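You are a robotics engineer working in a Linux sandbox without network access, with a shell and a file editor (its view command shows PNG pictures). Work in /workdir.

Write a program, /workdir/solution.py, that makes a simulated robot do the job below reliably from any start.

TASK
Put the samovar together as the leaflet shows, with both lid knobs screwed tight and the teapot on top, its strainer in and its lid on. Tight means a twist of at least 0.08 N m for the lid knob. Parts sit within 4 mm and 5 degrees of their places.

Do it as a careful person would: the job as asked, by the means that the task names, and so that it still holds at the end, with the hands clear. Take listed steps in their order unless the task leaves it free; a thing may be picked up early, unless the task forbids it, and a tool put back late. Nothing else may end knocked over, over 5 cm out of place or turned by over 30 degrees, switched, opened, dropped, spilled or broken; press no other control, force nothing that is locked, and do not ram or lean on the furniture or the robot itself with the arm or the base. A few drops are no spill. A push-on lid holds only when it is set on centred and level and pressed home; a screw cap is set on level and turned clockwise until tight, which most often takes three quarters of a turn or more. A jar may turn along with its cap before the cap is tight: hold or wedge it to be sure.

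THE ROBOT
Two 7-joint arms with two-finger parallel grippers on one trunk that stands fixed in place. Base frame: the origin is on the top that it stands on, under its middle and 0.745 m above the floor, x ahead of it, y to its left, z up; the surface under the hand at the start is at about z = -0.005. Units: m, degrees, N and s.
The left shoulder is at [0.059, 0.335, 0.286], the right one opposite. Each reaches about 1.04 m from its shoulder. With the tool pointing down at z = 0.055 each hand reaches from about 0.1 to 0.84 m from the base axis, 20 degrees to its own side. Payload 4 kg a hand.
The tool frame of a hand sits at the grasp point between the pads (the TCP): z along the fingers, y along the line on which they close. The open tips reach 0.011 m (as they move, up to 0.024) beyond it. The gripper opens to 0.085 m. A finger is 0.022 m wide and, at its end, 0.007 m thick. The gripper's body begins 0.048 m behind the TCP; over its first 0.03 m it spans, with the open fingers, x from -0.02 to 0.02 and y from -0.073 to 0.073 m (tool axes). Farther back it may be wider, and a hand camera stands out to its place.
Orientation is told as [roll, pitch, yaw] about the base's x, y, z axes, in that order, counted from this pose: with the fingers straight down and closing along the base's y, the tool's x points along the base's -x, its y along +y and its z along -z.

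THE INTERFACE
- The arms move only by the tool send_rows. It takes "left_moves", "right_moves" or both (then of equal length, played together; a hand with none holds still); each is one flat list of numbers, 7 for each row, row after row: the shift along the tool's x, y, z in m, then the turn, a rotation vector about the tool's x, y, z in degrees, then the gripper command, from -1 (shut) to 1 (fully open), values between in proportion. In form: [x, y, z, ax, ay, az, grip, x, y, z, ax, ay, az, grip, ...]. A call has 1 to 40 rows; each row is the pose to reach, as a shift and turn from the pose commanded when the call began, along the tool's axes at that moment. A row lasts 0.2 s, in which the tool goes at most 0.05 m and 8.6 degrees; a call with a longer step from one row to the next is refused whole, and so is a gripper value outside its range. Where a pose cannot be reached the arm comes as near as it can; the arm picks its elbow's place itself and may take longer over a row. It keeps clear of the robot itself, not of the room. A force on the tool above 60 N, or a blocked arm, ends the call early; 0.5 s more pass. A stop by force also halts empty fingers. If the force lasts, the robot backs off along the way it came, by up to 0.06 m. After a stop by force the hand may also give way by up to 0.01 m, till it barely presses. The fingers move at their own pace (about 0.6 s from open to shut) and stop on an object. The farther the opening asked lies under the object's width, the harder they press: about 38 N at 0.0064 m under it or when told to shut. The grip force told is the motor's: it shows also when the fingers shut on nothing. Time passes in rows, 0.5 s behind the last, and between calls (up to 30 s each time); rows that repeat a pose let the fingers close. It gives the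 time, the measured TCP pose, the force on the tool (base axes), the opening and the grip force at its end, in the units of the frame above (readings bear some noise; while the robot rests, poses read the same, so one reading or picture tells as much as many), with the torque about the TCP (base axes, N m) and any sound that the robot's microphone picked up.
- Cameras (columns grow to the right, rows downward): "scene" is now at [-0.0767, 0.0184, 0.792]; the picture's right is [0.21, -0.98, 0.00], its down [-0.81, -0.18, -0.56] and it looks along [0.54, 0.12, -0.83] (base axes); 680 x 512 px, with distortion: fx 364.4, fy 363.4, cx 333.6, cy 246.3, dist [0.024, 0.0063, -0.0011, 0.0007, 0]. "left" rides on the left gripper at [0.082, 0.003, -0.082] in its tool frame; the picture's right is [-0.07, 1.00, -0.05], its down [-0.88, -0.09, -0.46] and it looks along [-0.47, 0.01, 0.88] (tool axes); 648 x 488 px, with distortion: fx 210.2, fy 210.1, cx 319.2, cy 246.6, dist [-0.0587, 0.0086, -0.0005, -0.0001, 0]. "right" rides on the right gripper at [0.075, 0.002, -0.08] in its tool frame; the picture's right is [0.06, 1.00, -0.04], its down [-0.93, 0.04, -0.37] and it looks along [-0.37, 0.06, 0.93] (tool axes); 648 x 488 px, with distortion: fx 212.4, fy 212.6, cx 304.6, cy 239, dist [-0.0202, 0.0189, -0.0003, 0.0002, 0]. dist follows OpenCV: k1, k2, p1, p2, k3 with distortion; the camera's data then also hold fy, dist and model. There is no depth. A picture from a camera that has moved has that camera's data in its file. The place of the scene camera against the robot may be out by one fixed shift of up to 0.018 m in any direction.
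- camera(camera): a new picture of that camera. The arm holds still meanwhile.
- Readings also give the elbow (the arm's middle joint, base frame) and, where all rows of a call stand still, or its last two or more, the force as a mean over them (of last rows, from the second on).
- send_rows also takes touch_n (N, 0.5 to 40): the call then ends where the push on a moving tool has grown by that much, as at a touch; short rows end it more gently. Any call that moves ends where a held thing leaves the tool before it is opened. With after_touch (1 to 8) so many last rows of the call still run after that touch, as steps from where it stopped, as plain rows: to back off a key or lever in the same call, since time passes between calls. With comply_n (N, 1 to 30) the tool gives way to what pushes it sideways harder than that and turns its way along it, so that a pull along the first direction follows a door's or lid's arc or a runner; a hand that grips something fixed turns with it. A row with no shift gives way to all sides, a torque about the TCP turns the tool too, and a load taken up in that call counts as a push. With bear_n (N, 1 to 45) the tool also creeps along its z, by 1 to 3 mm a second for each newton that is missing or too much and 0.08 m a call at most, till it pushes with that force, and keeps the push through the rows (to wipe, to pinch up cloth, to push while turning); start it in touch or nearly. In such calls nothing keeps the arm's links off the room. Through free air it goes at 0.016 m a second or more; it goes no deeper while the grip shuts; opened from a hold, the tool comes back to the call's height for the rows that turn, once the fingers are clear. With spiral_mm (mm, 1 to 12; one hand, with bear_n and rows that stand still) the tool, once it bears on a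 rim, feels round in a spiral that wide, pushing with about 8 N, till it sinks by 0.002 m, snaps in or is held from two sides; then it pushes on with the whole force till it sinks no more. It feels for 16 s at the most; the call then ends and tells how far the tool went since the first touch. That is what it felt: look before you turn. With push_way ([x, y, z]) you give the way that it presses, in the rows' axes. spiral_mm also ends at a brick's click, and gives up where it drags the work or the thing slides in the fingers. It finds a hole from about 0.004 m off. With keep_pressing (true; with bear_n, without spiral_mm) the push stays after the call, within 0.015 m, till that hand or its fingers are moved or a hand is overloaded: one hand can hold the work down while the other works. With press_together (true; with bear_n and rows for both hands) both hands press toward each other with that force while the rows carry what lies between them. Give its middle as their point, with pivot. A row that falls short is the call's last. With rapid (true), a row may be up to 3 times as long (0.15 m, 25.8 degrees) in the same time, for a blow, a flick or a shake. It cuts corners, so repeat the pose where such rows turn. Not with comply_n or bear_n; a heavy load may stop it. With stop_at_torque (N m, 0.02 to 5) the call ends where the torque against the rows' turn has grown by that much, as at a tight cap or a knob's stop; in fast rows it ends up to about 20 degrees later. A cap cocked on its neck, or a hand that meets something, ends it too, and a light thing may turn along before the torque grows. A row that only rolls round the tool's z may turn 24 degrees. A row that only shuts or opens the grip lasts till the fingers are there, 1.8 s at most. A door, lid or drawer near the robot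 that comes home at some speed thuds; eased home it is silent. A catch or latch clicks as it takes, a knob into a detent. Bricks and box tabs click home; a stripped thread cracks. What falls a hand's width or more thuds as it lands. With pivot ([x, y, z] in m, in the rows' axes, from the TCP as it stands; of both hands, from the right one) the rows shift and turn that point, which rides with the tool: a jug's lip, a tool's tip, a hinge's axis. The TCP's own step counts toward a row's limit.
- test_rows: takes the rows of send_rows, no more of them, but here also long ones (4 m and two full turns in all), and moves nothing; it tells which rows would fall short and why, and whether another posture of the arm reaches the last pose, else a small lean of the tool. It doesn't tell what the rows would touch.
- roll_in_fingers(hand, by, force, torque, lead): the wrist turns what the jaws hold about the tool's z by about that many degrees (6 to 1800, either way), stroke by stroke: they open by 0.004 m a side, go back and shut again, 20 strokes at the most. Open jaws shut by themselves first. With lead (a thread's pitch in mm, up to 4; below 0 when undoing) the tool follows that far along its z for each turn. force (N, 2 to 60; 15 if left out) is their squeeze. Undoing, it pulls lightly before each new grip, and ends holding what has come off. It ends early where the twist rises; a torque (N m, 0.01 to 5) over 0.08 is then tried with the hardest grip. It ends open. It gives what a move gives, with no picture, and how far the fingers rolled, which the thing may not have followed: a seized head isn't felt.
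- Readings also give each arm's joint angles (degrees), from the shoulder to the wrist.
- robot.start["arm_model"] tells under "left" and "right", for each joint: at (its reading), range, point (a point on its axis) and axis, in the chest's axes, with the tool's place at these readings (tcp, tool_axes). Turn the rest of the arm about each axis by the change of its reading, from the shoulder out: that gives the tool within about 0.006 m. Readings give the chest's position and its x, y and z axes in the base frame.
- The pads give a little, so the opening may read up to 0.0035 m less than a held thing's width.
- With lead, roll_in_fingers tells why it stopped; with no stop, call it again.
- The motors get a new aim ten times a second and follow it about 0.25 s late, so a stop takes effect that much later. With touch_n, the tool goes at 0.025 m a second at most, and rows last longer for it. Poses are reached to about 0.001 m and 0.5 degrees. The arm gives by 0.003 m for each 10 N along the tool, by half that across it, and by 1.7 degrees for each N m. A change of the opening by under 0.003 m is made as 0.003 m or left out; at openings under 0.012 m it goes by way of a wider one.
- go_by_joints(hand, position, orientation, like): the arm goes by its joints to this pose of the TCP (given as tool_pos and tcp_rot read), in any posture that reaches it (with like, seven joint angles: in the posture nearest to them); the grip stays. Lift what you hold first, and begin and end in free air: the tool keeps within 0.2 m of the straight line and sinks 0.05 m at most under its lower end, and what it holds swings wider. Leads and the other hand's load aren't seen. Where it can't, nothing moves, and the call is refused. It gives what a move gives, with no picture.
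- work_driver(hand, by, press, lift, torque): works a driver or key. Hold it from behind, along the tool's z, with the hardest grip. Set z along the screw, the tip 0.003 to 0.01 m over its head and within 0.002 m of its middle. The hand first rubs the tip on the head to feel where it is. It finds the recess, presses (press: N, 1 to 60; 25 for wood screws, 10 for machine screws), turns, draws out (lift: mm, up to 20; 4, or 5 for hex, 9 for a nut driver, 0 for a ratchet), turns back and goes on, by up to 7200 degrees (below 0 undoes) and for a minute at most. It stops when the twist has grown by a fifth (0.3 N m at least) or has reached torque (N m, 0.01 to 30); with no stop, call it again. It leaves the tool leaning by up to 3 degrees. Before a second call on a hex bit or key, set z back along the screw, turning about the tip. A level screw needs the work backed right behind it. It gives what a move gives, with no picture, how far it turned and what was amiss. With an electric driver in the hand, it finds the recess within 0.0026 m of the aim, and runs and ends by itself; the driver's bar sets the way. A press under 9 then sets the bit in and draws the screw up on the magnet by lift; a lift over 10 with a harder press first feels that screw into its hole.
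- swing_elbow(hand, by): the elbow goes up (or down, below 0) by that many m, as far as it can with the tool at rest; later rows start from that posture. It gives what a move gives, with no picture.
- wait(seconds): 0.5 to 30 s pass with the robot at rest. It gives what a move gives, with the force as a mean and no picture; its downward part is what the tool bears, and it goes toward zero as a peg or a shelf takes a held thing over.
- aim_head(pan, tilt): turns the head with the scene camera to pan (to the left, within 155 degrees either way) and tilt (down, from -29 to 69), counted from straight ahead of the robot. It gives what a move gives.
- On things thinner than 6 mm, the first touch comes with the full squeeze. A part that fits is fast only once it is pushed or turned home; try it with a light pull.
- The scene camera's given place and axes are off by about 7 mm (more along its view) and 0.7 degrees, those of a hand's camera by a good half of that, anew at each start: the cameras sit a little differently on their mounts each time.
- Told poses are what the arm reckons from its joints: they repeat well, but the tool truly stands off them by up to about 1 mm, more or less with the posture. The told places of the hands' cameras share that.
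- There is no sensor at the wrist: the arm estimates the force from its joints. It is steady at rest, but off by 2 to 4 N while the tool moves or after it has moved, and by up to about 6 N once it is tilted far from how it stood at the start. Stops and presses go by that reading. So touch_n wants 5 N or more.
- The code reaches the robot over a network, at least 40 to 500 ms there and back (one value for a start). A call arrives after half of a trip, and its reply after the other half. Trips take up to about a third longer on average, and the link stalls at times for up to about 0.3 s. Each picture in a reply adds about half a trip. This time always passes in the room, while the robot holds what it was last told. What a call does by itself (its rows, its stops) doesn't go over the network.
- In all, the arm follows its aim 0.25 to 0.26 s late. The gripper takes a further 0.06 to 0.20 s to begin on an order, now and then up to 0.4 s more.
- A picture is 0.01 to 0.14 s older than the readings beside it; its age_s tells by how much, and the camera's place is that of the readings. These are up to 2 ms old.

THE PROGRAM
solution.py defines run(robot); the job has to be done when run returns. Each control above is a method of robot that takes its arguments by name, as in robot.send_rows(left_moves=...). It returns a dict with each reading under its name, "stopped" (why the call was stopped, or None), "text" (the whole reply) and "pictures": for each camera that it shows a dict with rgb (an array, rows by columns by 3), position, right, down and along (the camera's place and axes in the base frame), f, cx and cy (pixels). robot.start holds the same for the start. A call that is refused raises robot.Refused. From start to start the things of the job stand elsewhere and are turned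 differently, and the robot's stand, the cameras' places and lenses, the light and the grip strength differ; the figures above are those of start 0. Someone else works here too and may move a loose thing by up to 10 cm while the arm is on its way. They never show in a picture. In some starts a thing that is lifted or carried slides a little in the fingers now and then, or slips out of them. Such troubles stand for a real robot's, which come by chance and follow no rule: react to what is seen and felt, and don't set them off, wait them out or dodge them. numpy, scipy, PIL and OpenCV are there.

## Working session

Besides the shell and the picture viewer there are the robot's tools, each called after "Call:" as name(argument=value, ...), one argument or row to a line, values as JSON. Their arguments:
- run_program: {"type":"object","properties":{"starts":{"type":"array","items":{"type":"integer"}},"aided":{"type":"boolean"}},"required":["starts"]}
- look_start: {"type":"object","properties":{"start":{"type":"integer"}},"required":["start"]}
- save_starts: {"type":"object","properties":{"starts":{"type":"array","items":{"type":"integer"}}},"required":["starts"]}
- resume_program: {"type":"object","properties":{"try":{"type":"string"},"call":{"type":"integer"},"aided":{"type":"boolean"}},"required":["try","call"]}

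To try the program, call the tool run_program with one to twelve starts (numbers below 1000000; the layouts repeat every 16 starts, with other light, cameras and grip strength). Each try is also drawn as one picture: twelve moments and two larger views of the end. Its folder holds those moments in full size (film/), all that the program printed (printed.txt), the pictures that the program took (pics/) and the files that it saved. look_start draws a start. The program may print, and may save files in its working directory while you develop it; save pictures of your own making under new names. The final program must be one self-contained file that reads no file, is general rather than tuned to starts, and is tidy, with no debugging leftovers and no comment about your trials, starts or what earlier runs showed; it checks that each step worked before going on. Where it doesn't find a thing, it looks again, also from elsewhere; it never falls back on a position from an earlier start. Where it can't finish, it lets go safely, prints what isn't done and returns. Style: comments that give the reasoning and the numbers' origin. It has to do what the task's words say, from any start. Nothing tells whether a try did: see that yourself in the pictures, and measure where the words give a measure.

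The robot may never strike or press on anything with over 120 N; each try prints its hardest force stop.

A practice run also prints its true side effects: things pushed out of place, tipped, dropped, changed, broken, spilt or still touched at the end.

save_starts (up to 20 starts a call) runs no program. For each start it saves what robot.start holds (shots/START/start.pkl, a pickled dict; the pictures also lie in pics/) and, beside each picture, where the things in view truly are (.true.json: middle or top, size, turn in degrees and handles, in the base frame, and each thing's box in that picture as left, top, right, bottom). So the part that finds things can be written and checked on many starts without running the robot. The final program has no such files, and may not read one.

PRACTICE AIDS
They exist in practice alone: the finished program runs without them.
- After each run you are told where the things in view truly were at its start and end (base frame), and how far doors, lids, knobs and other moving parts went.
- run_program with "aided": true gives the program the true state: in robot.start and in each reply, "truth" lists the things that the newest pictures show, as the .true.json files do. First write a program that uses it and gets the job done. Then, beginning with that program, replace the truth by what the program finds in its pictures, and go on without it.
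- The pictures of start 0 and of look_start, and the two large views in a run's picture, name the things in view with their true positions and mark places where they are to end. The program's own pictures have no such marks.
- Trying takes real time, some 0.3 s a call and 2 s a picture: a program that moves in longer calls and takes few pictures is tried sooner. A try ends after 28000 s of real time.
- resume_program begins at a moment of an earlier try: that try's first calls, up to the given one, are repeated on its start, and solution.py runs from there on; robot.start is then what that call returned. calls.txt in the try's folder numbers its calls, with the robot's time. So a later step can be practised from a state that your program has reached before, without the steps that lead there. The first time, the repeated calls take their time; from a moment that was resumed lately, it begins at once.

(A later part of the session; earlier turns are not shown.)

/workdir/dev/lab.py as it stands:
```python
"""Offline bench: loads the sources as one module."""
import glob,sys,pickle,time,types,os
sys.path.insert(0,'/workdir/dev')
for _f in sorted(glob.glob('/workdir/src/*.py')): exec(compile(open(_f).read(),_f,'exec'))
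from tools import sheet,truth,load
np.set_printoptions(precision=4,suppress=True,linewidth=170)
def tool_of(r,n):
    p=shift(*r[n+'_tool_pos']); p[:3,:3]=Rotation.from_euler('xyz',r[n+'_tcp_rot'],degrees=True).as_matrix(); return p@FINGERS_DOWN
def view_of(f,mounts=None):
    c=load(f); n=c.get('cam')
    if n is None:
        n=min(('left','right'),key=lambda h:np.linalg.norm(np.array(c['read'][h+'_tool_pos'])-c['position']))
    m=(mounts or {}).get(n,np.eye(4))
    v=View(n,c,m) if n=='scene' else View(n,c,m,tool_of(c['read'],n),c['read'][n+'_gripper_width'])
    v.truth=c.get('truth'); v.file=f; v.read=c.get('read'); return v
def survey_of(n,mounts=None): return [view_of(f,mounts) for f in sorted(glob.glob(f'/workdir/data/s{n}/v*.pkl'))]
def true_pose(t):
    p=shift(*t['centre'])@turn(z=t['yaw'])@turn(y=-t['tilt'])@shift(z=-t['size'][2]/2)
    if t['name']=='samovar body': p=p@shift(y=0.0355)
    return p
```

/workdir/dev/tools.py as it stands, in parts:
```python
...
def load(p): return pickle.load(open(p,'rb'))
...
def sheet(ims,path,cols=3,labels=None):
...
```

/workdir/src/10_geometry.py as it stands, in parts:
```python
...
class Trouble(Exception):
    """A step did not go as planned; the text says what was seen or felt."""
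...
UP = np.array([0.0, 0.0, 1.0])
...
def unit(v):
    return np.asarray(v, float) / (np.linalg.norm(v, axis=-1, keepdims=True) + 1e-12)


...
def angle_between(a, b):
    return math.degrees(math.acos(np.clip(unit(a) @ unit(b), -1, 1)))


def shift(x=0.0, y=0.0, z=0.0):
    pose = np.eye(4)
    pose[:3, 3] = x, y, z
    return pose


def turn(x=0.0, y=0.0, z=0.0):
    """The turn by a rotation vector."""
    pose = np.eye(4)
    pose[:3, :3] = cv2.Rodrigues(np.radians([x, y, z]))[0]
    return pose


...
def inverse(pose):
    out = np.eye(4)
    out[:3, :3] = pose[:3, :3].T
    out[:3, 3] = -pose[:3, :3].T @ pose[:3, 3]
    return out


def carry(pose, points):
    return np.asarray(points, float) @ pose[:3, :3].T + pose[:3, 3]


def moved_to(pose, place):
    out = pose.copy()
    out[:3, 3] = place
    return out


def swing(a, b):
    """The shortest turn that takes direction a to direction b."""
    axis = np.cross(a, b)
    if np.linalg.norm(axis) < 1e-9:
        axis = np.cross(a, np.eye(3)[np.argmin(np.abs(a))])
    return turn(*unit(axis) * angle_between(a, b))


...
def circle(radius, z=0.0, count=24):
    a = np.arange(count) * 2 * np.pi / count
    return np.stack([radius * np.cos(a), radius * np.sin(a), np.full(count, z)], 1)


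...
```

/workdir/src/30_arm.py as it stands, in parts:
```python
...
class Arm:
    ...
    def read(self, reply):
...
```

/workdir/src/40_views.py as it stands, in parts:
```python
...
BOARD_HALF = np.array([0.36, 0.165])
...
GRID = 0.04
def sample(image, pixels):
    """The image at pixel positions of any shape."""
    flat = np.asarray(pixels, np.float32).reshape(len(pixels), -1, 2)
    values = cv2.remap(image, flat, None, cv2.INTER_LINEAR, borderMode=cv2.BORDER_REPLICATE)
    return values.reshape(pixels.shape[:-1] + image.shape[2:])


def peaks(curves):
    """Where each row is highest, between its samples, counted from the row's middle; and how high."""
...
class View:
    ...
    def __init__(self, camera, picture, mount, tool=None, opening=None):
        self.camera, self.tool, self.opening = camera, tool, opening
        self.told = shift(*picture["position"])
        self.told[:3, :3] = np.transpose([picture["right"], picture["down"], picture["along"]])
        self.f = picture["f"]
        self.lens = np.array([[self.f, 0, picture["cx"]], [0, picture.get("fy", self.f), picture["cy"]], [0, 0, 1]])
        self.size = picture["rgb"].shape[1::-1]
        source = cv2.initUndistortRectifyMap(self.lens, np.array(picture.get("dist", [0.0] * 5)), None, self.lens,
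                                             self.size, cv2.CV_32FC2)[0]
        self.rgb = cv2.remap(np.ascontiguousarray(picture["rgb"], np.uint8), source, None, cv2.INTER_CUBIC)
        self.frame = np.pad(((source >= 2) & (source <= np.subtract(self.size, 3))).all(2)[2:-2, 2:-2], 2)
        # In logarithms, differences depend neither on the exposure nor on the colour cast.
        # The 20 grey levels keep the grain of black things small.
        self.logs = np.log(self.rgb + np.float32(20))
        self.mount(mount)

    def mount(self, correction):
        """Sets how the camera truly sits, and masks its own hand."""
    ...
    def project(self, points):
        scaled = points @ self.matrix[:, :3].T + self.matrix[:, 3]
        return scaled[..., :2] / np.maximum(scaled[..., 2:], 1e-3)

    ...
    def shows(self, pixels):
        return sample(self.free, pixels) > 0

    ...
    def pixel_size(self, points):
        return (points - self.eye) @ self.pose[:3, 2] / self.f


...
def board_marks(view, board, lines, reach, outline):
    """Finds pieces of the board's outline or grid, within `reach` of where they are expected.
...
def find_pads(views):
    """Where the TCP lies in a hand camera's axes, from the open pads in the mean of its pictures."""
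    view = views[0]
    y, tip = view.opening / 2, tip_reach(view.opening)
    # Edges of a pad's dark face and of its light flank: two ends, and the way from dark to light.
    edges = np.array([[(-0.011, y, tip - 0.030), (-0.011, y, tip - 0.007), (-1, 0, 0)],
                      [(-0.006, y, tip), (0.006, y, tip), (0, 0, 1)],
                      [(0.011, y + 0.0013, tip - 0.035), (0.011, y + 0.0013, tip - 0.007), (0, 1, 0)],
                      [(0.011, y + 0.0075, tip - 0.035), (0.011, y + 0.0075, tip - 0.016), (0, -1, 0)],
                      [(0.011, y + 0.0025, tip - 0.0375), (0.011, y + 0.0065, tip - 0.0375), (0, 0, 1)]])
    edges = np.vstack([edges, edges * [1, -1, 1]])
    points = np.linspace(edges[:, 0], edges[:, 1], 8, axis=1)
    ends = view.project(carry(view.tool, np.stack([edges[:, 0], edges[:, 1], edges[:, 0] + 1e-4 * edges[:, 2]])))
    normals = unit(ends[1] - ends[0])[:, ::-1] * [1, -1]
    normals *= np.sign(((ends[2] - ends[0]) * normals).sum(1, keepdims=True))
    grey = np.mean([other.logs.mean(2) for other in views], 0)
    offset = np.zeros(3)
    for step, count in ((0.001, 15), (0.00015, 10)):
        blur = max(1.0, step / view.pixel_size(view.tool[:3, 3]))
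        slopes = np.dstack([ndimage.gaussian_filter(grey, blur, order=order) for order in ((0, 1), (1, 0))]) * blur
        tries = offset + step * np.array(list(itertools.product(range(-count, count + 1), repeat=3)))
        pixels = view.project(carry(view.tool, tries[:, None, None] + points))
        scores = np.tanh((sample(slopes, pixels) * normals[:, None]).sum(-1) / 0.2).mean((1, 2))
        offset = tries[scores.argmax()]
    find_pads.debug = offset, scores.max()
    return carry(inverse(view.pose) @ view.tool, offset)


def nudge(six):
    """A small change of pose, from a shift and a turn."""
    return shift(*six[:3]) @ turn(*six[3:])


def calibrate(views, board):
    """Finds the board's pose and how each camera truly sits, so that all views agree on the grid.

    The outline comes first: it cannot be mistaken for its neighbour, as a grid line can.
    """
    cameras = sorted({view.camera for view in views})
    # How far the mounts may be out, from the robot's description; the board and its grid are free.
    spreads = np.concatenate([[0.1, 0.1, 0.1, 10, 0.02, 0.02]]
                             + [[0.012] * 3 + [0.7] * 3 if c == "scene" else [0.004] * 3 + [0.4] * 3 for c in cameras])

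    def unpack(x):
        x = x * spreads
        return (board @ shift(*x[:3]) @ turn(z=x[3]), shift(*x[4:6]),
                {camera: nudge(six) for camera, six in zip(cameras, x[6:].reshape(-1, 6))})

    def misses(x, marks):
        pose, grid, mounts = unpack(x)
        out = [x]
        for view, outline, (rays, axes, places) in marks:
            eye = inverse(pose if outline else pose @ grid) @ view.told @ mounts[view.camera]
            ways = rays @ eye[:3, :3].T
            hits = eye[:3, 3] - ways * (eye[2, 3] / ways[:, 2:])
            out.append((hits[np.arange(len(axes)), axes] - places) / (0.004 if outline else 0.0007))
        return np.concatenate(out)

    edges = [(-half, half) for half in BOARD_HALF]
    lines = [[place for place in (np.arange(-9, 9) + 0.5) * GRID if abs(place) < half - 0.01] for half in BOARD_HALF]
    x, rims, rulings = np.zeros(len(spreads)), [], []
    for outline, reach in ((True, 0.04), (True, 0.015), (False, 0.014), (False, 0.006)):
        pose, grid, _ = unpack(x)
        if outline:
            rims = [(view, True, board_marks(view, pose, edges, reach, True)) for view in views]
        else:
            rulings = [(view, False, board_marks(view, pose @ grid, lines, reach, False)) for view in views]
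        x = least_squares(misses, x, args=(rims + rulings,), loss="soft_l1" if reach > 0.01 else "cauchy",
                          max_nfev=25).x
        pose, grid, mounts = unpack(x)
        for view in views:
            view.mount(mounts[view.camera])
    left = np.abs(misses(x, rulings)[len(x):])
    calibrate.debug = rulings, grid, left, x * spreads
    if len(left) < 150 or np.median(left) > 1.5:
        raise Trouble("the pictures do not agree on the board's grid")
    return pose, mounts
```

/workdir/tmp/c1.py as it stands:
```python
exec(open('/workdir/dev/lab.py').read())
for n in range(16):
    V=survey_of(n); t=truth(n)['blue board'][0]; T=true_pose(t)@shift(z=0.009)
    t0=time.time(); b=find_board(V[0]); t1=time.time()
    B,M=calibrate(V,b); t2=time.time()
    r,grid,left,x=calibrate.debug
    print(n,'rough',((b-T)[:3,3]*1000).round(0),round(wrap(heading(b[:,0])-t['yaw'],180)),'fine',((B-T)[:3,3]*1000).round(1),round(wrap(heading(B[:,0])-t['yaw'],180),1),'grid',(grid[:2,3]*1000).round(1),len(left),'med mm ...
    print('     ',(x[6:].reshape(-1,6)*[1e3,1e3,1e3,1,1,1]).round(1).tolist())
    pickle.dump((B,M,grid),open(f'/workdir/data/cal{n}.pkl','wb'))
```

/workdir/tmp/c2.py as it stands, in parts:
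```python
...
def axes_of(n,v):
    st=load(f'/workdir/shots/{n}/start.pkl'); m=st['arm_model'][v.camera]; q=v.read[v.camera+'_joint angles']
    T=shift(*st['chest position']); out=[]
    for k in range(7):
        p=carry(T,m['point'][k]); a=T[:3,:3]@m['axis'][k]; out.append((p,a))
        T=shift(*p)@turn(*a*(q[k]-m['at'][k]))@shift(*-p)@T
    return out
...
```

```bash
cd /workdir && cat > tmp/c5.py <<'EOF'
exec(open('/workdir/tmp/c2.py').read().split('for n in (1,2')[0])
D=[]
for n in range(16):
    B,M,grid=load(f'/workdir/data/cal{n}.pkl'); V=survey_of(n,M)[1:]
    lines=[[p for p in (np.arange(-9,9)+0.5)*GRID if abs(p)<h-0.01] for h in BOARD_HALF]
    R=[board_marks(v,B@grid,lines,0.006,False) for v in V]; AX=[axes_of(n,v) for v in V]
    pads={c:find_pads([v for v in V if v.camera==c]) for c in('left','right')}
    for v in V: v.logs=v.rgb=v.free=v.frame=None
    D.append((B@grid,V,R,AX,pads))
def solve(d,dc,mode):
    BG,V,R,AX,pads=d
    def res(x):
        P=BG@shift(*x[:3]*1e-3)@turn(z=x[3]); out=[np.r_[x[:16]*.01,x[16:]/(0.06 if mode=='joint' else 0.6)]]
        for i,(v,(rays,ax,pl)) in enumerate(zip(V,R)):
            c=int(v.camera=='right'); y=x[4+6*c:10+6*c]; pose=v.pose@nudge(y*[1e-3,1e-3,1e-3,1,1,1]); e=x[16:]
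            rays=rays+[dc[0]/v.f,dc[1]/v.f,0]
            if mode=='shift': pose=shift(*e[3*c:3*c+3]*1e-3)@pose
            else:
                w=sum(a*dd for (p,a),dd in zip(AX[i],e[7*c:7*c+7])); t=sum(np.cross(p,a)*np.radians(dd) for (p,a),dd in zip(AX[i],e[7*c:7*c+7])); pose=shift(*t)@turn(*w)@pose
            eye=inverse(P)@pose; w=rays@eye[:3,:3].T; h=eye[:3,3]-w*(eye[2,3]/w[:,2:]); out.append((h[np.arange(len(ax)),ax]-pl)/0.0005)
        return np.concatenate(out)
    s=least_squares(res,np.zeros(16+(14 if mode=='joint' else 6)),loss='cauchy',max_nfev=20); o=[]
    for c,cam in enumerate(('left','right')):
        v=[v for v in V if v.camera==cam][0]; p=pads[cam]; p=p+np.array([dc[0],dc[1],0])/v.f*p[2]
        o.append(carry(inverse(v.tool)@v.pose@nudge(s.x[4+6*c:10+6*c]*[1e-3,1e-3,1e-3,1,1,1]),p)*1000)
    return s.cost,o,s.x[16:]
for mode in('joint','shift'):
  for dc in((0,0),(.5,.5),(1,1),(0.25,0.25),(.5,0),(0,.5)):
    r=[solve(d,dc,mode) for d in D]; o=np.concatenate([x[1] for x in r])
    print(mode,dc,round(sum(x[0] for x in r)),o.mean(0).round(2),o.std(0).round(2),np.std([x[2] for x in r],0).round(2))
EOF
python3 tmp/c5.py
```

```text
joint (0, 0) 2152 [-0.97  0.62 -0.26] [0.55 0.42 0.49] [0.04 0.06 0.04 0.05 0.03 0.07 0.   0.04 0.04 0.09 0.06 0.09 0.06 0.  ]
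joint (0.5, 0.5) 2110 [-0.52  0.01  0.1 ] [0.62 0.39 0.46] [0.04 0.06 0.04 0.05 0.03 0.07 0.   0.04 0.04 0.08 0.06 0.09 0.06 0.  ]
joint (1, 1) 2191 [-0.1  -0.6   0.44] [0.72 0.39 0.45] [0.04 0.06 0.04 0.05 0.04 0.07 0.   0.04 0.04 0.08 0.05 0.09 0.06 0.02]
joint (0.25, 0.25) 2115 [-0.74  0.32 -0.08] [0.58 0.4  0.47] [0.04 0.06 0.04 0.05 0.03 0.07 0.   0.04 0.04 0.08 0.06 0.09 0.06 0.  ]
joint (0.5, 0) 2133 [-0.95  0.04 -0.28] [0.6  0.38 0.5 ] [0.04 0.06 0.04 0.05 0.03 0.07 0.   0.04 0.04 0.08 0.06 0.09 0.06 0.  ]
joint (0, 0.5) 2127 [-0.54  0.6   0.13] [0.58 0.44 0.46] [0.04 0.06 0.03 0.05 0.03 0.07 0.   0.04 0.04 0.09 0.06 0.09 0.06 0.01]
shift (0, 0) 2514 [-0.96  0.56 -0.12] [0.7  0.55 0.5 ] [0.21 0.17 0.29 0.65 0.27 0.39]
shift (0.5, 0.5) 2489 [-0.47 -0.05  0.24] [0.72 0.5  0.44] [0.3  0.17 0.23 0.61 0.27 0.42]
shift (1, 1) 2585 [-0.01 -0.68  0.57] [0.76 0.48 0.43] [0.3  0.17 0.21 0.6  0.27 0.44]
shift (0.25, 0.25) 2486 [-0.71  0.25  0.06] [0.71 0.52 0.46] [0.21 0.17 0.41 0.65 0.27 0.24]
shift (0.5, 0) 2505 [-0.95 -0.04 -0.14] [0.72 0.49 0.49] [0.31 0.17 0.24 0.62 0.28 0.41]
shift (0, 0.5) 2499 [-0.47  0.55  0.27] [0.7  0.56 0.45] [0.3  0.17 0.42 0.61 0.27 0.23]
```

```bash
cd /workdir && python3 - <<'EOF'
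s=open('src/40_views.py').read()
s=s.replace('''        self.lens = np.array([[self.f, 0, picture["cx"]], [0, picture.get("fy", self.f), picture["cy"]], [0, 0, 1]])
''','''        # The camera's data count from the picture's corner, OpenCV from the first pixel's middle.
        self.lens = np.array([[self.f, 0, picture["cx"] - 0.5], [0, picture.get("fy", self.f), picture["cy"] - 0.5],
                              [0, 0, 1]])
''')
s=s.replace('''    grey = np.mean([other.logs.mean(2) for other in views], 0)
''','''    grey = np.mean([other.rgb.mean(2) for other in views], 0, dtype=np.float32)
''').replace(".sum(-1) / 0.2).mean((1, 2))",".sum(-1) / 15).mean((1, 2))")
open('src/40_views.py','w').write(s)
s=open('tmp/c5.py').read()
s=s.replace("for mode in('joint','shift')","for mode in('joint',)").replace("((0,0),(.5,.5),(1,1),(0.25,0.25),(.5,0),(0,.5))","((0,0),)")
open('tmp/c5.py','w').write(s)
EOF
python3 tmp/c1.py >/dev/null; python3 tmp/c5.py; sed -i 's/y + 0.0013/y + 0.0011/g; s/y + 0.0075, tip/y + 0.0073, tip/g' src/40_views.py;  python3 tmp/c5.py
```

```text
joint (0, 0) 2120 [-0.59  0.01  0.29] [0.64 0.38 0.41] [0.04 0.06 0.04 0.05 0.03 0.07 0.   0.04 0.04 0.09 0.06 0.09 0.06 0.01]
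joint (0, 0) 2120 [-0.37  0.02  0.13] [0.65 0.38 0.42] [0.04 0.06 0.04 0.05 0.03 0.07 0.   0.04 0.04 0.09 0.06 0.09 0.06 0.01]
```

```bash
cd /workdir && python3 - <<'EOF'
s=open('src/40_views.py').read()
i=s.index('def calibrate')
s=s[:i]+'''def calibrate(views, board):
    """Finds the board's pose and how each camera truly sits, so that all views agree on the grid.

    The outline comes first: it cannot be mistaken for its neighbour, as a grid line can.
    From afar a camera's shift looks much like a turn; its hand's own pads tell the two apart.
    """
    cameras = ("left", "right", "scene")
    own = [[view for view in views if view.camera == hand] for hand in cameras[:2]]
    if min(map(len, own)) < 2:
        raise Trouble("a hand's camera got too few views of the board")
    pads = [(some[0], find_pads(some)) for some in own]
    # The board and its grid are free. How far the arms and mounts may be out is in the robot's description.
    spreads = np.array([0.1, 0.1, 0.1, 10, 0.02, 0.02] + [0.0004] * 6 + ([0.004] * 3 + [0.4] * 3) * 2
                       + [0.012] * 3 + [0.7] * 3)

    def unpack(x):
        x = x * spreads
        return (board @ shift(*x[:3]) @ turn(z=x[3]), shift(*x[4:6]),
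                {camera: nudge(six) for camera, six in zip(cameras, x[12:].reshape(-1, 6))},
                dict(zip(cameras, (shift(*x[6:9]), shift(*x[9:12]), shift()))))

    def misses(x, marks):
        pose, grid, mounts, slack = unpack(x)
        out = []
        for view, outline, (rays, axes, places) in marks:
            eye = inverse(pose if outline else pose @ grid) @ slack[view.camera] @ view.told @ mounts[view.camera]
            ways = rays @ eye[:3, :3].T
            hits = eye[:3, 3] - ways * (eye[2, 3] / ways[:, 2:])
            out.append((hits[np.arange(len(axes)), axes] - places) / (0.004 if outline else 0.0007))
        return np.concatenate(out)

    def residuals(x, marks, limit):
        mounts = unpack(x)[2]
        at_pads = [carry(inverse(view.tool) @ view.told @ mounts[view.camera], tcp) / 0.0001 for view, tcp in pads]
        return np.concatenate([x, *at_pads, limit * np.arctan(misses(x, marks) / limit)])

    edges = [(-half, half) for half in BOARD_HALF]
    lines = [[place for place in (np.arange(-9, 9) + 0.5) * GRID if abs(place) < half - 0.01] for half in BOARD_HALF]
    x, rims, rulings = np.zeros(len(spreads)), [], []
    for outline, reach, limit in ((True, 0.04, 3), (True, 0.015, 1), (False, 0.012, 5), (False, 0.005, 1)):
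        pose, grid = unpack(x)[:2]
        if outline:
            rims = [(view, True, board_marks(view, pose, edges, reach, True)) for view in views]
        else:
            rulings = [(view, False, board_marks(view, pose @ grid, lines, reach, False)) for view in views]
        x = least_squares(residuals, x, args=(rims + rulings, limit), max_nfev=30).x
        pose, _, mounts, _ = unpack(x)
        for view in views:
            view.mount(mounts[view.camera])
    left = np.abs(misses(x, rulings))
    calibrate.debug = rulings, unpack(x)[1], left, x * spreads
    if len(left) < 150 or np.median(left) > 1.5:
        raise Trouble("the pictures do not agree on the board's grid")
    return pose, mounts
'''
open('src/40_views.py','w').write(s)
s=open('tmp/c1.py').read()
s=s.replace("    print('     ',(x[6:].reshape(-1,6)*[1e3,1e3,1e3,1,1,1]).round(1).tolist())\n","").replace(",[len(m[2][1]) for m in r]",",(x[6:12]*1e3).round(1),(x[24:27]*1e3).round()")
open('tmp/c1.py','w').write(s)
EOF
python3 tmp/c1.py; ls runs/004_start1/*.pkl runs/004_start12/*.pkl runs/006_start12/*.pkl | xargs -n1 basename | tr '\n' ' '
```

```text
0 rough [ -8. -16.  -3.] 0 fine [-0.4  0.2  0.3] -0.1 grid [0.3 4.9] 796 med mm 0.24 [-0.4  0.1  0.   0.3 -0.1  0. ] [-21.  -6.   7.] 0.5 1.5
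1 rough [-10. -11.  -4.] 0 fine [ 1.1 -0.8  0.2] 0.4 grid [1.2 4.4] 982 med mm 0.24 [ 0.   0.1  0.1 -0.1 -0.1 -0.1] [ -8. -10.  14.] 0.4 1.5
2 rough [3. 3. 1.] -1 fine [ 0.4 -0.4 -0.2] -0.4 grid [0.4 4.8] 852 med mm 0.3 [ 1.4  0.  -0.2 -1.4 -0.   0.2] [-3.  1.  2.] 0.4 1.7
3 rough [11. -2. -0.] 1 fine [ 1.3 -0.7 -0.1] 0.1 grid [0.7 4.8] 760 med mm 0.24 [ 0.   0.2 -0.2 -0.  -0.2  0.2] [-1. -3.  5.] 0.5 1.7
4 rough [ 17. -20.  -0.] 0 fine [ 1.4  0.3 -0.1] -0.4 grid [0.2 4.8] 730 med mm 0.23 [-0.2  0.1  0.3  0.2 -0.1 -0.3] [-10.  -2.   2.] 0.5 1.6
5 rough [-3. -5. -3.] -1 fine [-0.8  0.3 -0. ] 0.3 grid [-0.5  4.8] 776 med mm 0.3 [ 0.1  0.6  0.1 -0.1 -0.6 -0.1] [-6. -5. 10.] 0.5 1.7
6 rough [ 7. -3. -0.] -1 fine [ 0.7 -1.3  0.4] 0.0 grid [0.9 4.9] 942 med mm 0.23 [-0.1 -0.1 -0.2  0.1  0.1  0.2] [-3.  1. -5.] 0.5 1.5
7 rough [ 4.  4. -5.] 1 fine [1.4 0.1 0.2] 0.1 grid [0.4 4.6] 773 med mm 0.2 [ 0.2  0.   0.1 -0.2 -0.  -0.1] [ -5.   5. -20.] 0.4 1.4
8 rough [ 1. -6.  1.] 1 fine [-0.2 -0.3 -0.2] -0.3 grid [0.1 4.5] 863 med mm 0.24 [ 0.1  0.   0.2 -0.1 -0.  -0.2] [-3. -7. -3.] 0.4 1.5
9 rough [ 7. -3. -2.] 0 fine [ 0.6 -1.6  0.3] 0.3 grid [0.9 4.9] 911 med mm 0.28 [ 0.1  0.4  0.3 -0.1 -0.4 -0.3] [-2.  7.  2.] 0.6 1.7
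10 rough [  6. -16.   1.] 0 fine [-0.4  0.6 -0.7] -0.3 grid [-0.1  4.8] 906 med mm 0.25 [ 0.   0.2  0.3 -0.  -0.2 -0.4] [-10.  -2.  -7.] 0.5 1.5
11 rough [-2. -0. -6.] 0 fine [-0.6  0.5 -0.1] -0.1 grid [0.2 4.8] 708 med mm 0.24 [-0.2 -0.   0.3  0.2  0.1 -0.3] [ 7. -9.  0.] 0.4 1.3
12 rough [ 3. -1. -8.] -1 fine [ 0.6 -1.   0.5] -0.5 grid [0.5 4.8] 820 med mm 0.24 [ 0.3 -0.1 -0.1 -0.2  0.1  0.1] [ -3.   3. -12.] 0.4 1.7
13 rough [-15.   9.  -6.] -1 fine [-0.1  0.3 -0.5] -0.2 grid [-0.1  4.8] 693 med mm 0.23 [ 0.2  0.2 -0.  -0.2 -0.2  0. ] [11. -7. 11.] 0.5 1.4
14 rough [-2. -4. -2.] -1 fine [0.1 0.1 0.4] 0.0 grid [0.  4.6] 777 med mm 0.28 [ 0.6 -0.1  0.4 -0.7  0.1 -0.4] [-6. -9. 18.] 0.5 1.6
15 rough [-16.   5.  -6.] 0 fine [-0.1 -0.1 -0.5] -0.5 grid [-0.   4.8] 898 med mm 0.31 [-0.3 -0.  -0.   0.3  0.   0. ] [-14.  -5.  10.] 0.5 1.8
block0_top.pkl body0_side.pkl body0_side2.pkl body_top.pkl cock_top.pkl crown0_side.pkl crown0_side2.pkl crown0_top.pkl knob0_top.pkl knob1_side.pkl knob1_side2.pkl knob1_top.pkl pot0_top.pkl tap0_side.pkl tap0_side2.pkl tap0_top.pkl tlid0_side.pkl tlid0_side2.pkl tlid0_top.pkl block0_top.pkl body0_side.pkl body0_side2.pkl body_top.pkl cock_top.pkl crown0_side.pkl crown0_side2.pkl crown0_top.pkl knob0_side.pkl knob0_side2.pkl knob0_top.pkl lid_top.pkl pot0_top.pkl str0_side.pkl str0_side2.pkl str0_top.pkl tap0_side.pkl tap0_side2.pkl tap0_top.pkl body_front.pkl body_top.pkl cock_top.pkl crown_top.pkl grip_front.pkl grip_front0.pkl grip_front40.pkl grip_side0.pkl lid_top.pkl pot_side.pkl pot_side2.pkl str_top.pkl 
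```

```bash
cd /workdir && cat >> dev/lab.py <<'EOF'
def cal(n): return load(f'/workdir/data/cal{n}.pkl')
def crop(v,centre,size,px=400,marks=(),gamma=0.75,upright=True):
    """A virtual camera from the same eye, aimed at centre."""
    z=unit(centre-v.eye); x=unit(np.cross(z,UP)) if abs(z[2])<0.97 and upright else unit(np.cross(v.pose[:3,1],z)); y=np.cross(z,x)
    t=(np.arange(px)-px/2+.5)*size/px; P=centre+t[None,:,None]*x+t[:,None,None]*y
    im=cv2.remap(v.rgb,v.project(P).astype(np.float32),None,cv2.INTER_CUBIC)
    im=np.ascontiguousarray((255*(im/255.)**gamma).astype(np.uint8)[:,:,::-1]); d=np.linalg.norm(centre-v.eye)
    for pts,col in marks:
        q=pts-v.eye; q=q/(q@z)[:,None]*d
        for a,b in zip(q@x/size*px+px/2-.5,q@y/size*px+px/2-.5): cv2.circle(im,(int(a*16),int(b*16)),14,col,-1,cv2.LINE_AA,4)
    return im
EOF
cat > tmp/m1.py <<'EOF'
exec(open('/workdir/dev/lab.py').read())
ims=[];lab=[]
for tag,name,size in (('tap0','tap handle',.08),('str','tea strainer',.08),('tlid0','teapot lid',.075),('knob','lid knob',.05)):
    for d,n in (('004_start1',1),('004_start12',12),('006_start12',12)):
        for f in sorted(glob.glob(f'/workdir/runs/{d}/{tag}*side*.pkl')):
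            v=view_of(f,cal(n)[1]); c=min((t for t in v.truth if t['name']==name),key=lambda t:angle_between(t['centre']-v.eye,v.pose[:3,2]))
            ims.append(crop(v,np.array(c['centre']),size)); lab.append(f'{n} {os.path.basename(f)} {v.camera} {angle_between(v.eye-c["centre"],UP):.0f}')
sheet(ims,'/workdir/tmp/a.png',cols=4,labels=lab)
EOF
python3 tmp/m1.py
```

```text
(no output)
```

View /workdir/tmp/a.png

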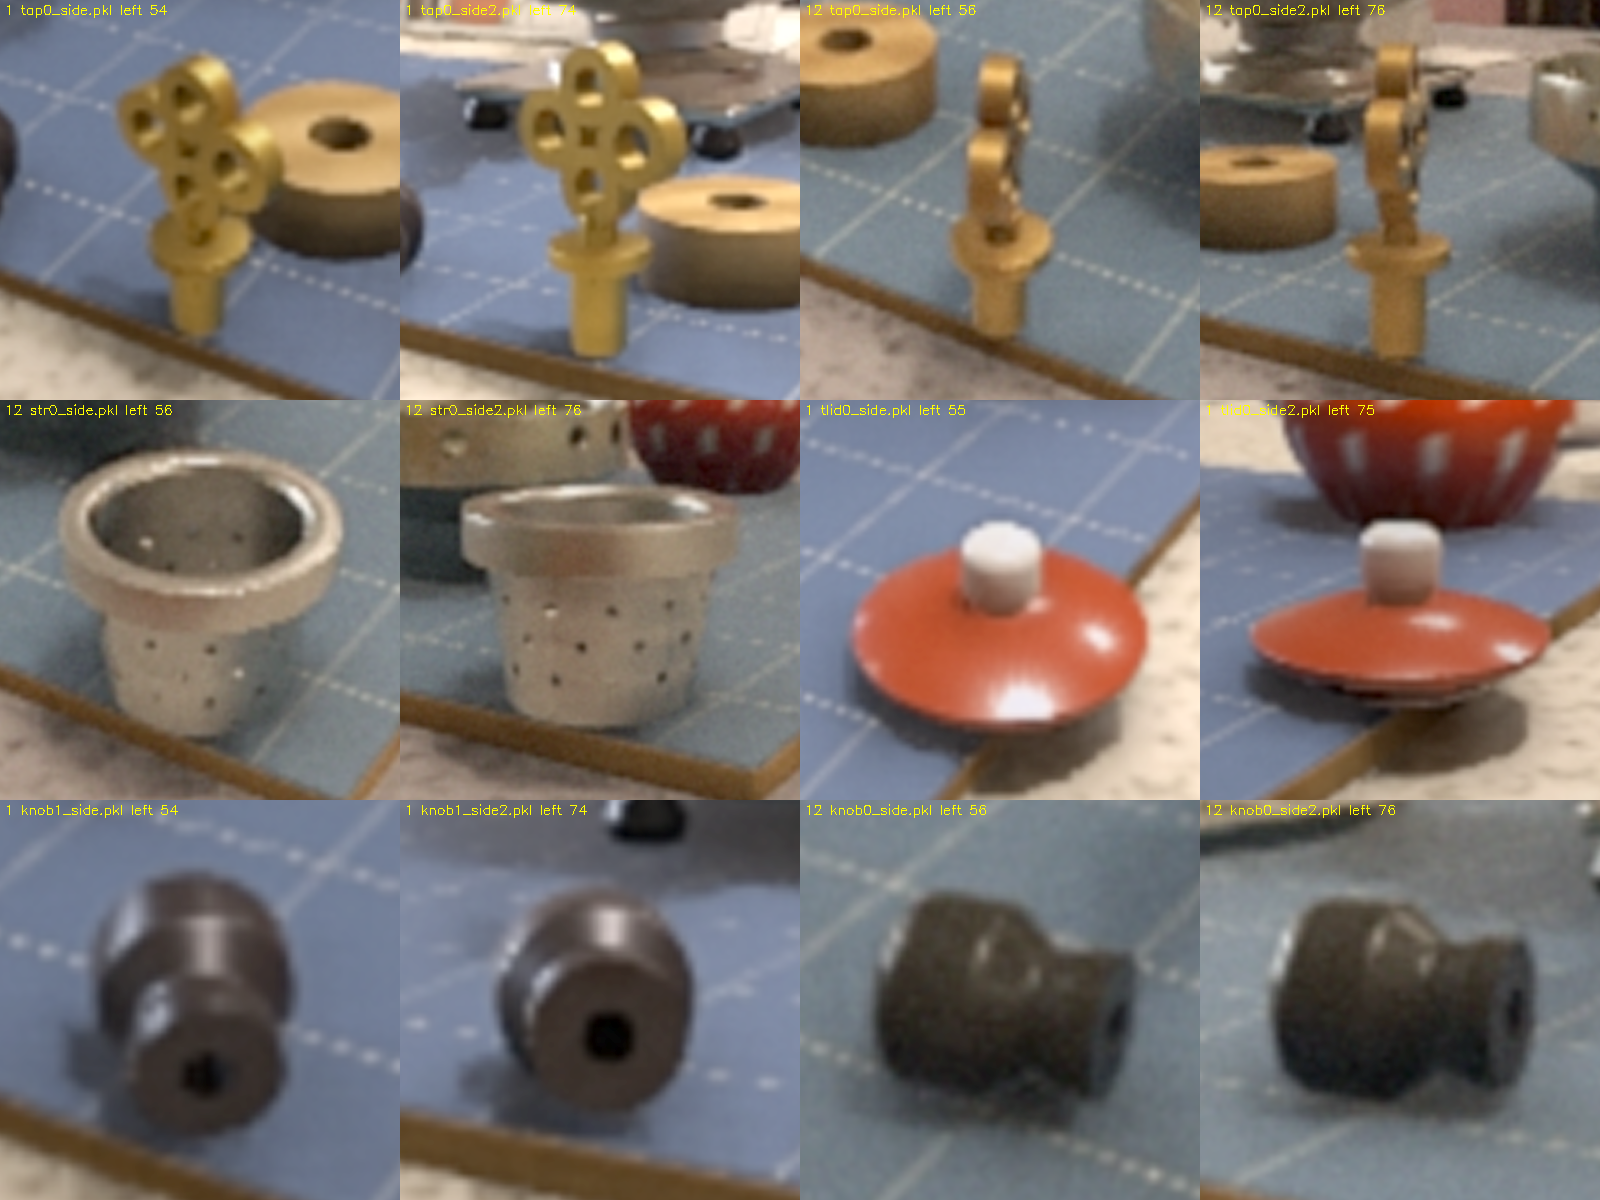

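```bash
cd /workdir && cat > src/20_shapes.py <<'EOF'


# --------------------------------------------------------------------------------------
# The parts. Their measures are read from close pictures, with the board's grid as the rule.
# --------------------------------------------------------------------------------------

def lathe(*profile, pose=shift()):
    """A turned shape: (radius, height) in mm, from the underside outward, up and in again."""
    return pose, np.array(profile) / 1000


def rod(*stops):
    """Round bars that join stops, each given as x, y, z and radius in mm."""
    lathes = []
    for (*a, radius_a), (*b, radius_b) in zip(stops, stops[1:]):
        length = math.dist(a, b)
        lathes.append(lathe((0, 0), (radius_a, 0), (radius_b, length), (0, length),
                            pose=shift(*np.divide(a, 1000)) @ swing(UP, np.subtract(b, a))))
    return lathes


class Shape:
    """What a thing looks like: the edges that its turned shapes show from a given place."""

    def __init__(self, lathes, spacing):
        cones, corners, walls = [], [], []
        for pose, profile in lathes:
            axes = pose[:3, :3]
            normals = unit(np.diff(profile, axis=0)[:, ::-1] * [1, -1])
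            for a, b, normal in zip(profile, profile[1:], normals):
                height = b[1] - a[1] or 1e-5
                cones.append([*carry(pose, a[1] * UP), *axes[:, 2] * np.sign(height), abs(height), a[0], b[0]])
                count = round(math.dist(a, b) / spacing)
                for s in (np.arange(count) + 0.5) / max(count, 1):
                    radius, z = a + (b - a) * s
                    if abs(normal[0]) > 0.05:
                        walls.append([*carry(pose, z * UP), *axes[:, 2], radius, *normal])
            for (radius, z), before, after in zip(profile[1:], normals, normals[1:]):
                out = circle(1, 0, math.ceil(2 * np.pi * radius / spacing)) @ axes.T
                corners.append(np.hstack([carry(pose, z * UP) + radius * out, np.cross(axes[:, 2], out)]
                                         + [n[0] * out + n[1] * axes[:, 2] for n in (before, after)]))
        self.cones, self.corners, self.walls = np.array(cones), np.vstack(corners), np.array(walls)

    def hides(self, points, eye):
        """Which points lie behind the shape; all in its own frame."""
        foot, axis, (height, r0, r1) = self.cones[:, :3], self.cones[:, 3:6], self.cones[:, 6:].T
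        slope, ways, start = (r1 - r0) / height, points - eye, eye - foot
        level, climb = (start * axis).sum(1), ways @ axis.T
        radius = r0 + slope * level
        # A ray meets a cone where a t^2 + 2 b t + c = 0; t is 1 at the point.
        a = (ways ** 2).sum(1, keepdims=True) - climb ** 2 * (1 + slope ** 2)
        b = ways @ start.T - climb * (level + slope * radius)
        c = (start ** 2).sum(1) - level ** 2 - radius ** 2
        hidden = np.zeros(len(points), bool)
        with np.errstate(invalid="ignore", divide="ignore"):
            root = np.sqrt(b * b - a * c)
            for t in ((-b - root) / a, (-b + root) / a):
                hidden |= ((t > 0) & (t < 1) & (np.abs(level + t * climb - height / 2) <= height / 2)).any(1)
        return hidden

    def edges(self, eye):
        """Points on the outlines and sharp corners seen from `eye`, and the edges' directions there."""
        place, tangent, before, after = np.split(self.corners, 4, axis=1)
        faces = [((eye - place) * normal).sum(1) > 0 for normal in (before, after)]
        sharp = (before * after).sum(1) < 0.7
        kept = (faces[0] != faces[1]) | (faces[0] & sharp)
        found = [(place[kept], tangent[kept], unit(before + after)[kept])]
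        middle, axis, radius, outward, upward = np.split(self.walls, [3, 6, 7, 8], axis=1)
        above = ((eye - middle) * axis).sum(1, keepdims=True)
        aside = eye - middle - above * axis
        grazing = (radius - upward * above / outward) / (np.linalg.norm(aside, axis=1, keepdims=True) + 1e-9)
        kept = np.abs(grazing[:, 0]) < 1
        for side in (-1, 1):
            out = grazing * unit(aside) + side * np.sqrt(np.abs(1 - grazing ** 2)) * np.cross(axis, unit(aside))
            found.append(((middle + radius * out)[kept], (outward * axis - upward * out)[kept],
                          (outward * out + upward * axis)[kept]))
        points, tangents, normals = map(np.vstack, zip(*found))
        seen = ~self.hides(points + 0.0003 * normals, eye)
        return points[seen], tangents[seen]
EOF
cat > dev/models.py <<'EOF'
def ring(x,z,r,h,t): return lathe((h,-t),(r,-t),(r,t),(h,t),(h,-t),(r,-t),pose=shift(x/1000,0,z/1000)@turn(x=90))
MODELS={
'lid knob':(lambda p:[lathe((0,p['hd']),(p['h'],p['hd']),(p['h'],0),(p['f'],0),(p['f'],p['fz']),(p['w'],p['w0']),(p['w'],p['w1']),(p['r'],p['z0']),(p['r'],p['z1']),(p['t'],p['top']),(0,p['top']))],
   dict(hd=8,h=3,f=9.5,fz=3,w=7.7,w0=7,w1=10,r=12.5,z0=16,z1=25,t=9,top=30),0.0015),
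'tea strainer':(lambda p:[lathe((0,0),(p['b'],0),(p['u'],p['z0']),(p['r'],p['z0']),(p['r'],p['top']),(p['i'],p['top']),(p['j'],2),(0,2))],
   dict(b=18.5,u=22,z0=30.5,r=27,top=39,i=21,j=17),0.003),
'teapot lid':(lambda p:[lathe((0,0),(p['b'],0),(p['b'],7),(p['r'],p['z0']),(19,p['z1']),(p['k'],p['z2']),(p['k2'],27),(p['t'],p['top']),(0,p['top']))],
   dict(b=19.5,r=28,z0=7.5,z1=13,k=7,z2=16,k2=7.7,t=6,top=29),0.003),
'tap handle':(lambda p:[lathe((0,0),(p['p'],0),(p['p2'],p['c0']),(p['c'],p['c0']),(p['c'],p['c1']),(3,p['c1']),(3,27)),ring(0,p['lo'],p['r'],p['h'],p['t']),ring(0,p['hi'],p['r'],p['h'],p['t']),ring(p['x'],p['mid'],p['r2'],p['h2'],p['t']),ring(-p['x'],p['mid'],p['r2'],p['h2'],p['t'])],
   dict(p=5.2,p2=5.4,c0=19,c=10.5,c1=22,lo=34,hi=56,mid=45,x=10.5,r=8,h=3.7,r2=8.5,h2=4.2,t=3),0.002),
'samovar crown':(lambda p:[lathe((p['n']-3,20),(p['n']-3,0),(p['n'],0),(p['n'],p['z0']),(p['m'],p['z1']),(p['r'],p['top']),(p['i'],p['top']),(p['i']-1,p['z2']),(30,p['z3']),(p['h'],p['z4']),(p['h'],20))],
   dict(n=28,z0=20,m=46,z1=33,r=47,top=50,i=43.5,z2=36,z3=28,h=20,z4=27),0.004),
'samovar lid':(lambda p:[lathe((0,0),(80,0),(80,7),(p['r'],7),(p['r'],p['z0']),(p['m'],p['z1']),(p['c'],p['z2']),(p['c'],p['top']),(0,p['top']))]+rod((p['s'],0,8,p['sr']),(p['s'],0,p['sz'],p['sr']))+rod((-p['s'],0,8,p['sr']),(-p['s'],0,p['sz'],p['sr'])),
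   dict(r=88,z0=9,m=76,z1=10,c=24,z2=10.1,top=36,s=62,sr=2.5,sz=21),0.004),
'dotted teapot':(lambda p:[lathe((0,0),(p['b'],0),(p['r1'],10),(p['r2'],20),(p['r3'],31),(p['r4'],42),(p['r5'],52),(p['n'],p['z0']),(p['n'],p['top']),(p['i'],p['top']),(p['i'],60),(40,30),(0,4))]+rod((40,0,p['s0'],7),(p['s1x'],0,p['s1z'],p['s1r']),(p['s2x'],0,p['s2z'],p['s2r']))+rod((-36,0,p['h0'],p['hr']),(p['h1x'],0,p['h1z'],p['hr']),(p['h2x'],0,p['h2z'],p['hr']),(p['h3x'],0,p['h3z'],p['hr']),(-40,0,p['h4'],p['hr'])),
   dict(b=26,r1=37,r2=43,r3=45.5,r4=44,r5=38,n=28,z0=61,top=72,i=24,s0=25,s1x=62,s1z=40,s1r=5.5,s2x=74,s2z=64,s2r=4,h0=52,hr=4,h1x=-62,h1z=58,h2x=-74,h2z=42,h3x=-64,h3z=22,h4=18),0.004),
'samovar body':(lambda p:[lathe((p['n'],15),(p['n'],p['z0']),(p['r1'],60),(p['r2'],80),(p['r3'],110),(p['r4'],p['z1']),(p['r'],p['z1']),(p['r'],p['top']),(p['i'],p['top']),(p['r2']-3,80),(0,70))]+rod((p['hx'],-p['hy'],p['hz'],p['hr']),(p['hx'],p['hy'],p['hz'],p['hr']))+rod((-p['hx'],-p['hy'],p['hz'],p['hr']),(-p['hx'],p['hy'],p['hz'],p['hr']))+[lathe((0,p['k0']),(p['k'],p['k0']),(p['k'],p['k1']),(p['ki'],p['k1']),(6.2,p['k1']-3),(6.2,p['k0']+2),(0,p['k0']+2),pose=shift(y=p['ky']/1000))]+rod((0,-65,p['tz'],p['tr']),(0,p['ky']+9,p['tz'],p['tr']))+rod((0,p['ky']-9,p['tz'],p['sr']),(0,p['s1y'],p['s1z'],p['sr']),(0,p['s2y'],p['s2z'],p['sr'])),
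   dict(n=35,z0=45,r1=60,r2=74,r3=82,r4=84,z1=156,r=87,top=160,i=82,hx=111,hy=30,hz=150,hr=8.5,k0=66,k=11,k1=93,ki=8.5,ky=-120,tz=78,tr=7,sr=5,s1y=-146,s1z=74,s2y=-151,s2z=52),0.004),
'wooden block':(lambda p:[lathe((0,0),(p['r'],0),(p['r'],p['top']),(p['h'],p['top']),(p['h'],1),(0,1))],dict(r=25,top=20,h=6.5),0.003),
}
EOF
cat > dev/mfit.py <<'EOF'
exec(open('/workdir/dev/lab.py').read()); exec(open('/workdir/dev/models.py').read())
import json
from scipy.spatial import cKDTree
PAR=json.load(open('/workdir/data/par.json')) if os.path.exists('/workdir/data/par.json') else {}
def instances(name,maxd=0.3):
    out={}
    for d,n in (('004_start1',1),('004_start12',12),('006_start12',12)):
        for f in sorted(glob.glob(f'/workdir/runs/{d}/*.pkl')):
            c=load(f)
            for t in c['truth'] or []:
                if t['name']==name and np.linalg.norm(t['centre']-c['position'])<maxd and c['f']>220 and 'grip' not in f:
                    v=view_of(f,cal(n)[1])
                    if v.shows(v.project(np.array([t['centre']])))[0]: out.setdefault((d,tuple(t['centre'])),[true_pose(t),[]])[1].append(v)
    return list(out.values())
def outline(S,pose,v):
    p,t=S.edges(carry(inverse(pose),v.eye)); P=carry(pose,p); px=v.project(P); n=unit(v.project(carry(pose,p+1e-4*t))-px)[:,::-1]*[1,-1]; k=v.shows(px)
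    return P[k],px[k],n[k]
def show(name,I,par,size,cols=4,limit=12,px=400):
    S=Shape(MODELS[name][0](par),MODELS[name][2]); ims=[];lab=[]
    for pose,V in I:
        for v in V:
            c=carry(pose,[0,0,S.corners[:,2].max()/2]); ims.append(crop(v,c,size,px,[(outline(S,pose,v)[0],(0,255,0))])); lab.append((v.pixel_size(c),os.path.basename(v.file)))
    o=np.argsort([l[0] for l in lab])[:limit]
    return [ims[i] for i in o],[lab[i][1] for i in o]
def mfit(name,fixed=(),maxd=0.25,reaches=(0.003,0.002,0.0012,0.001)):
    make,par,sp=MODELS[name]; par={k:PAR.get(name,{}).get(k,v) for k,v in par.items()}; I=instances(name,maxd); keys=[k for k in par if k not in fixed]; p0=dict(par); P0=[i[0] for i in I]
    x=np.zeros(len(keys)+4*len(I))
    def unpack(x): return {**p0,**{k:p0[k]+d for k,d in zip(keys,x)}},[shift(*P[:3,3]+y[:3]/1000)@turn(z=y[3])@moved_to(P,0) for P,y in zip(P0,x[len(keys):].reshape(-1,4))]
    for reach in reaches:
        par,PP=unpack(x); S=Shape(make(par),sp); obs=[]
        for i,(P,(_,V)) in enumerate(zip(PP,I)):
            for v in V:
                X,px,n=outline(S,P,v)
                if len(X)<10: continue
                ps=v.pixel_size(X.mean(0)); R=max(reach/ps,1.5); s=np.arange(-int(2*R)-5,int(2*R)+6)*.5
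                prof=sample(v.rgb.astype(np.float32),px[:,None,None]+s[:,None,None]*n[:,None,None]+np.array([-1,0,1])[:,None]*(n[:,::-1]*[1,-1])[:,None,None]).mean(2)
                g=np.linalg.norm(ndimage.gaussian_filter1d(prof,1.2,axis=1,order=1),axis=2)*2
                loc=(g==ndimage.maximum_filter1d(g,3,axis=1)); b=(np.sqrt(g)*loc*np.exp(-.5*(s/R)**2)).argmax(1); off,st=peaks(g*(np.abs(np.arange(len(s))-b[:,None])<=1))
                k=(st>8)&(np.abs(off*.5)<R*1.3); obs.append((i,v,(px+off[:,None]*.5*n)[k],n[k],np.minimum(st[k]/30,1)))
        def res(x):
            par,PP=unpack(x); S=Shape(make(par),sp/2); out=[x[:len(keys)]/3,(x[len(keys):].reshape(-1,4)/[1,1,.3,.5]).ravel()]
            for i,v,e,n,w in obs:
                X,px,m=outline(S,PP[i],v); f=lambda p,n:np.c_[p,4*(n[:,0]**2-n[:,1]**2),8*n[:,0]*n[:,1]]
                j=cKDTree(f(px,m)).query(f(e,n))[1]; out.append(((px[j]-e)*m[j]).sum(1)*np.sign((m[j]*n).sum(1))*w/0.6)
            return np.concatenate(out)
        for it in range(2):
            r=res(x); J=np.array([np.clip((res(x+.15*e)-res(x-.15*e))/.3,-8,8) for e in np.eye(len(x))]).T; d=np.zeros(len(x))
            for _ in range(6):
                w=1/(1+((r+J@d)/(reach*1200))**2); w[:len(x)]=1; d=-np.linalg.solve(J.T@(J*w[:,None]),J.T@(w*r))
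            x=x+d
    par,PP=unpack(x); par={k:round(float(v),1) for k,v in par.items()}; print(name,par,'\n',x[len(keys):].reshape(-1,4).round(1).tolist(),np.median(np.abs(r))*.6,[len(i[1]) for i in I])
    PAR[name]=par; json.dump(PAR,open('/workdir/data/par.json','w'))
    return [(P,V) for P,(_,V) in zip(PP,I)],par
if __name__=='__main__':
    ims=[];lab=[]
    for name,size,fixed,maxd in eval(sys.argv[1]):
        I,par=mfit(name,fixed,maxd); a,b=show(name,I,par,size,limit=int(sys.argv[2]),px=int(sys.argv[3])); ims+=a; lab+=b
    sheet(ims,'/workdir/tmp/a.png',cols=1600//int(sys.argv[3]),labels=lab)
EOF
time python3 dev/mfit.py "[('lid knob',.05,['hd'],.2),('tea strainer',.085,[],.25),('teapot lid',.08,[],.25),('tap handle',.08,[],.22)]" 4 400
```

```text
lid knob {'hd': 8.0, 'h': 3.2, 'f': 9.3, 'fz': 0.3, 'w': 7.0, 'w0': 8.1, 'w1': 10.9, 'r': 12.4, 'z0': 14.8, 'z1': 25.2, 't': 9.6, 'top': 29.2} 
 [[0.8, 0.1, -0.1, -0.9]] 0.11606830699789747 [1]
tea strainer {'b': 18.8, 'u': 22.6, 'z0': 29.9, 'r': 26.9, 'top': 38.5, 'i': 21.5, 'j': 16.7} 
 [[-0.0, 0.7, -0.1, -0.3], [-0.5, 0.1, 0.1, 0.0], [-0.6, -1.6, 0.5, 0.0]] 0.3842361652894644 [8, 1, 1]
teapot lid {'b': 18.3, 'r': 28.0, 'z0': 9.1, 'z1': 12.3, 'k': 6.1, 'z2': 15.4, 'k2': 7.3, 't': 6.1, 'top': 28.4} 
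 [[0.0, 0.9, -0.1, -0.0]] 0.19276558703009086 [3]
tap handle {'p': 5.5, 'p2': 6.0, 'c0': 19.2, 'c': 10.4, 'c1': 22.6, 'lo': 35.0, 'hi': 54.9, 'mid': 44.9, 'x': 11.0, 'r': 7.9, 'h': 3.8, 'r2': 8.4, 'h2': 4.3, 't': 3.0} 
 [[0.4, 0.3, 0.4, 0.4], [0.7, 0.7, 0.4, 0.3], [0.7, -1.5, 0.8, 0.0]] 0.23943619415436748 [6, 4, 1]
real	0m9.594s
user	0m10.609s
sys	0m0.136s
```

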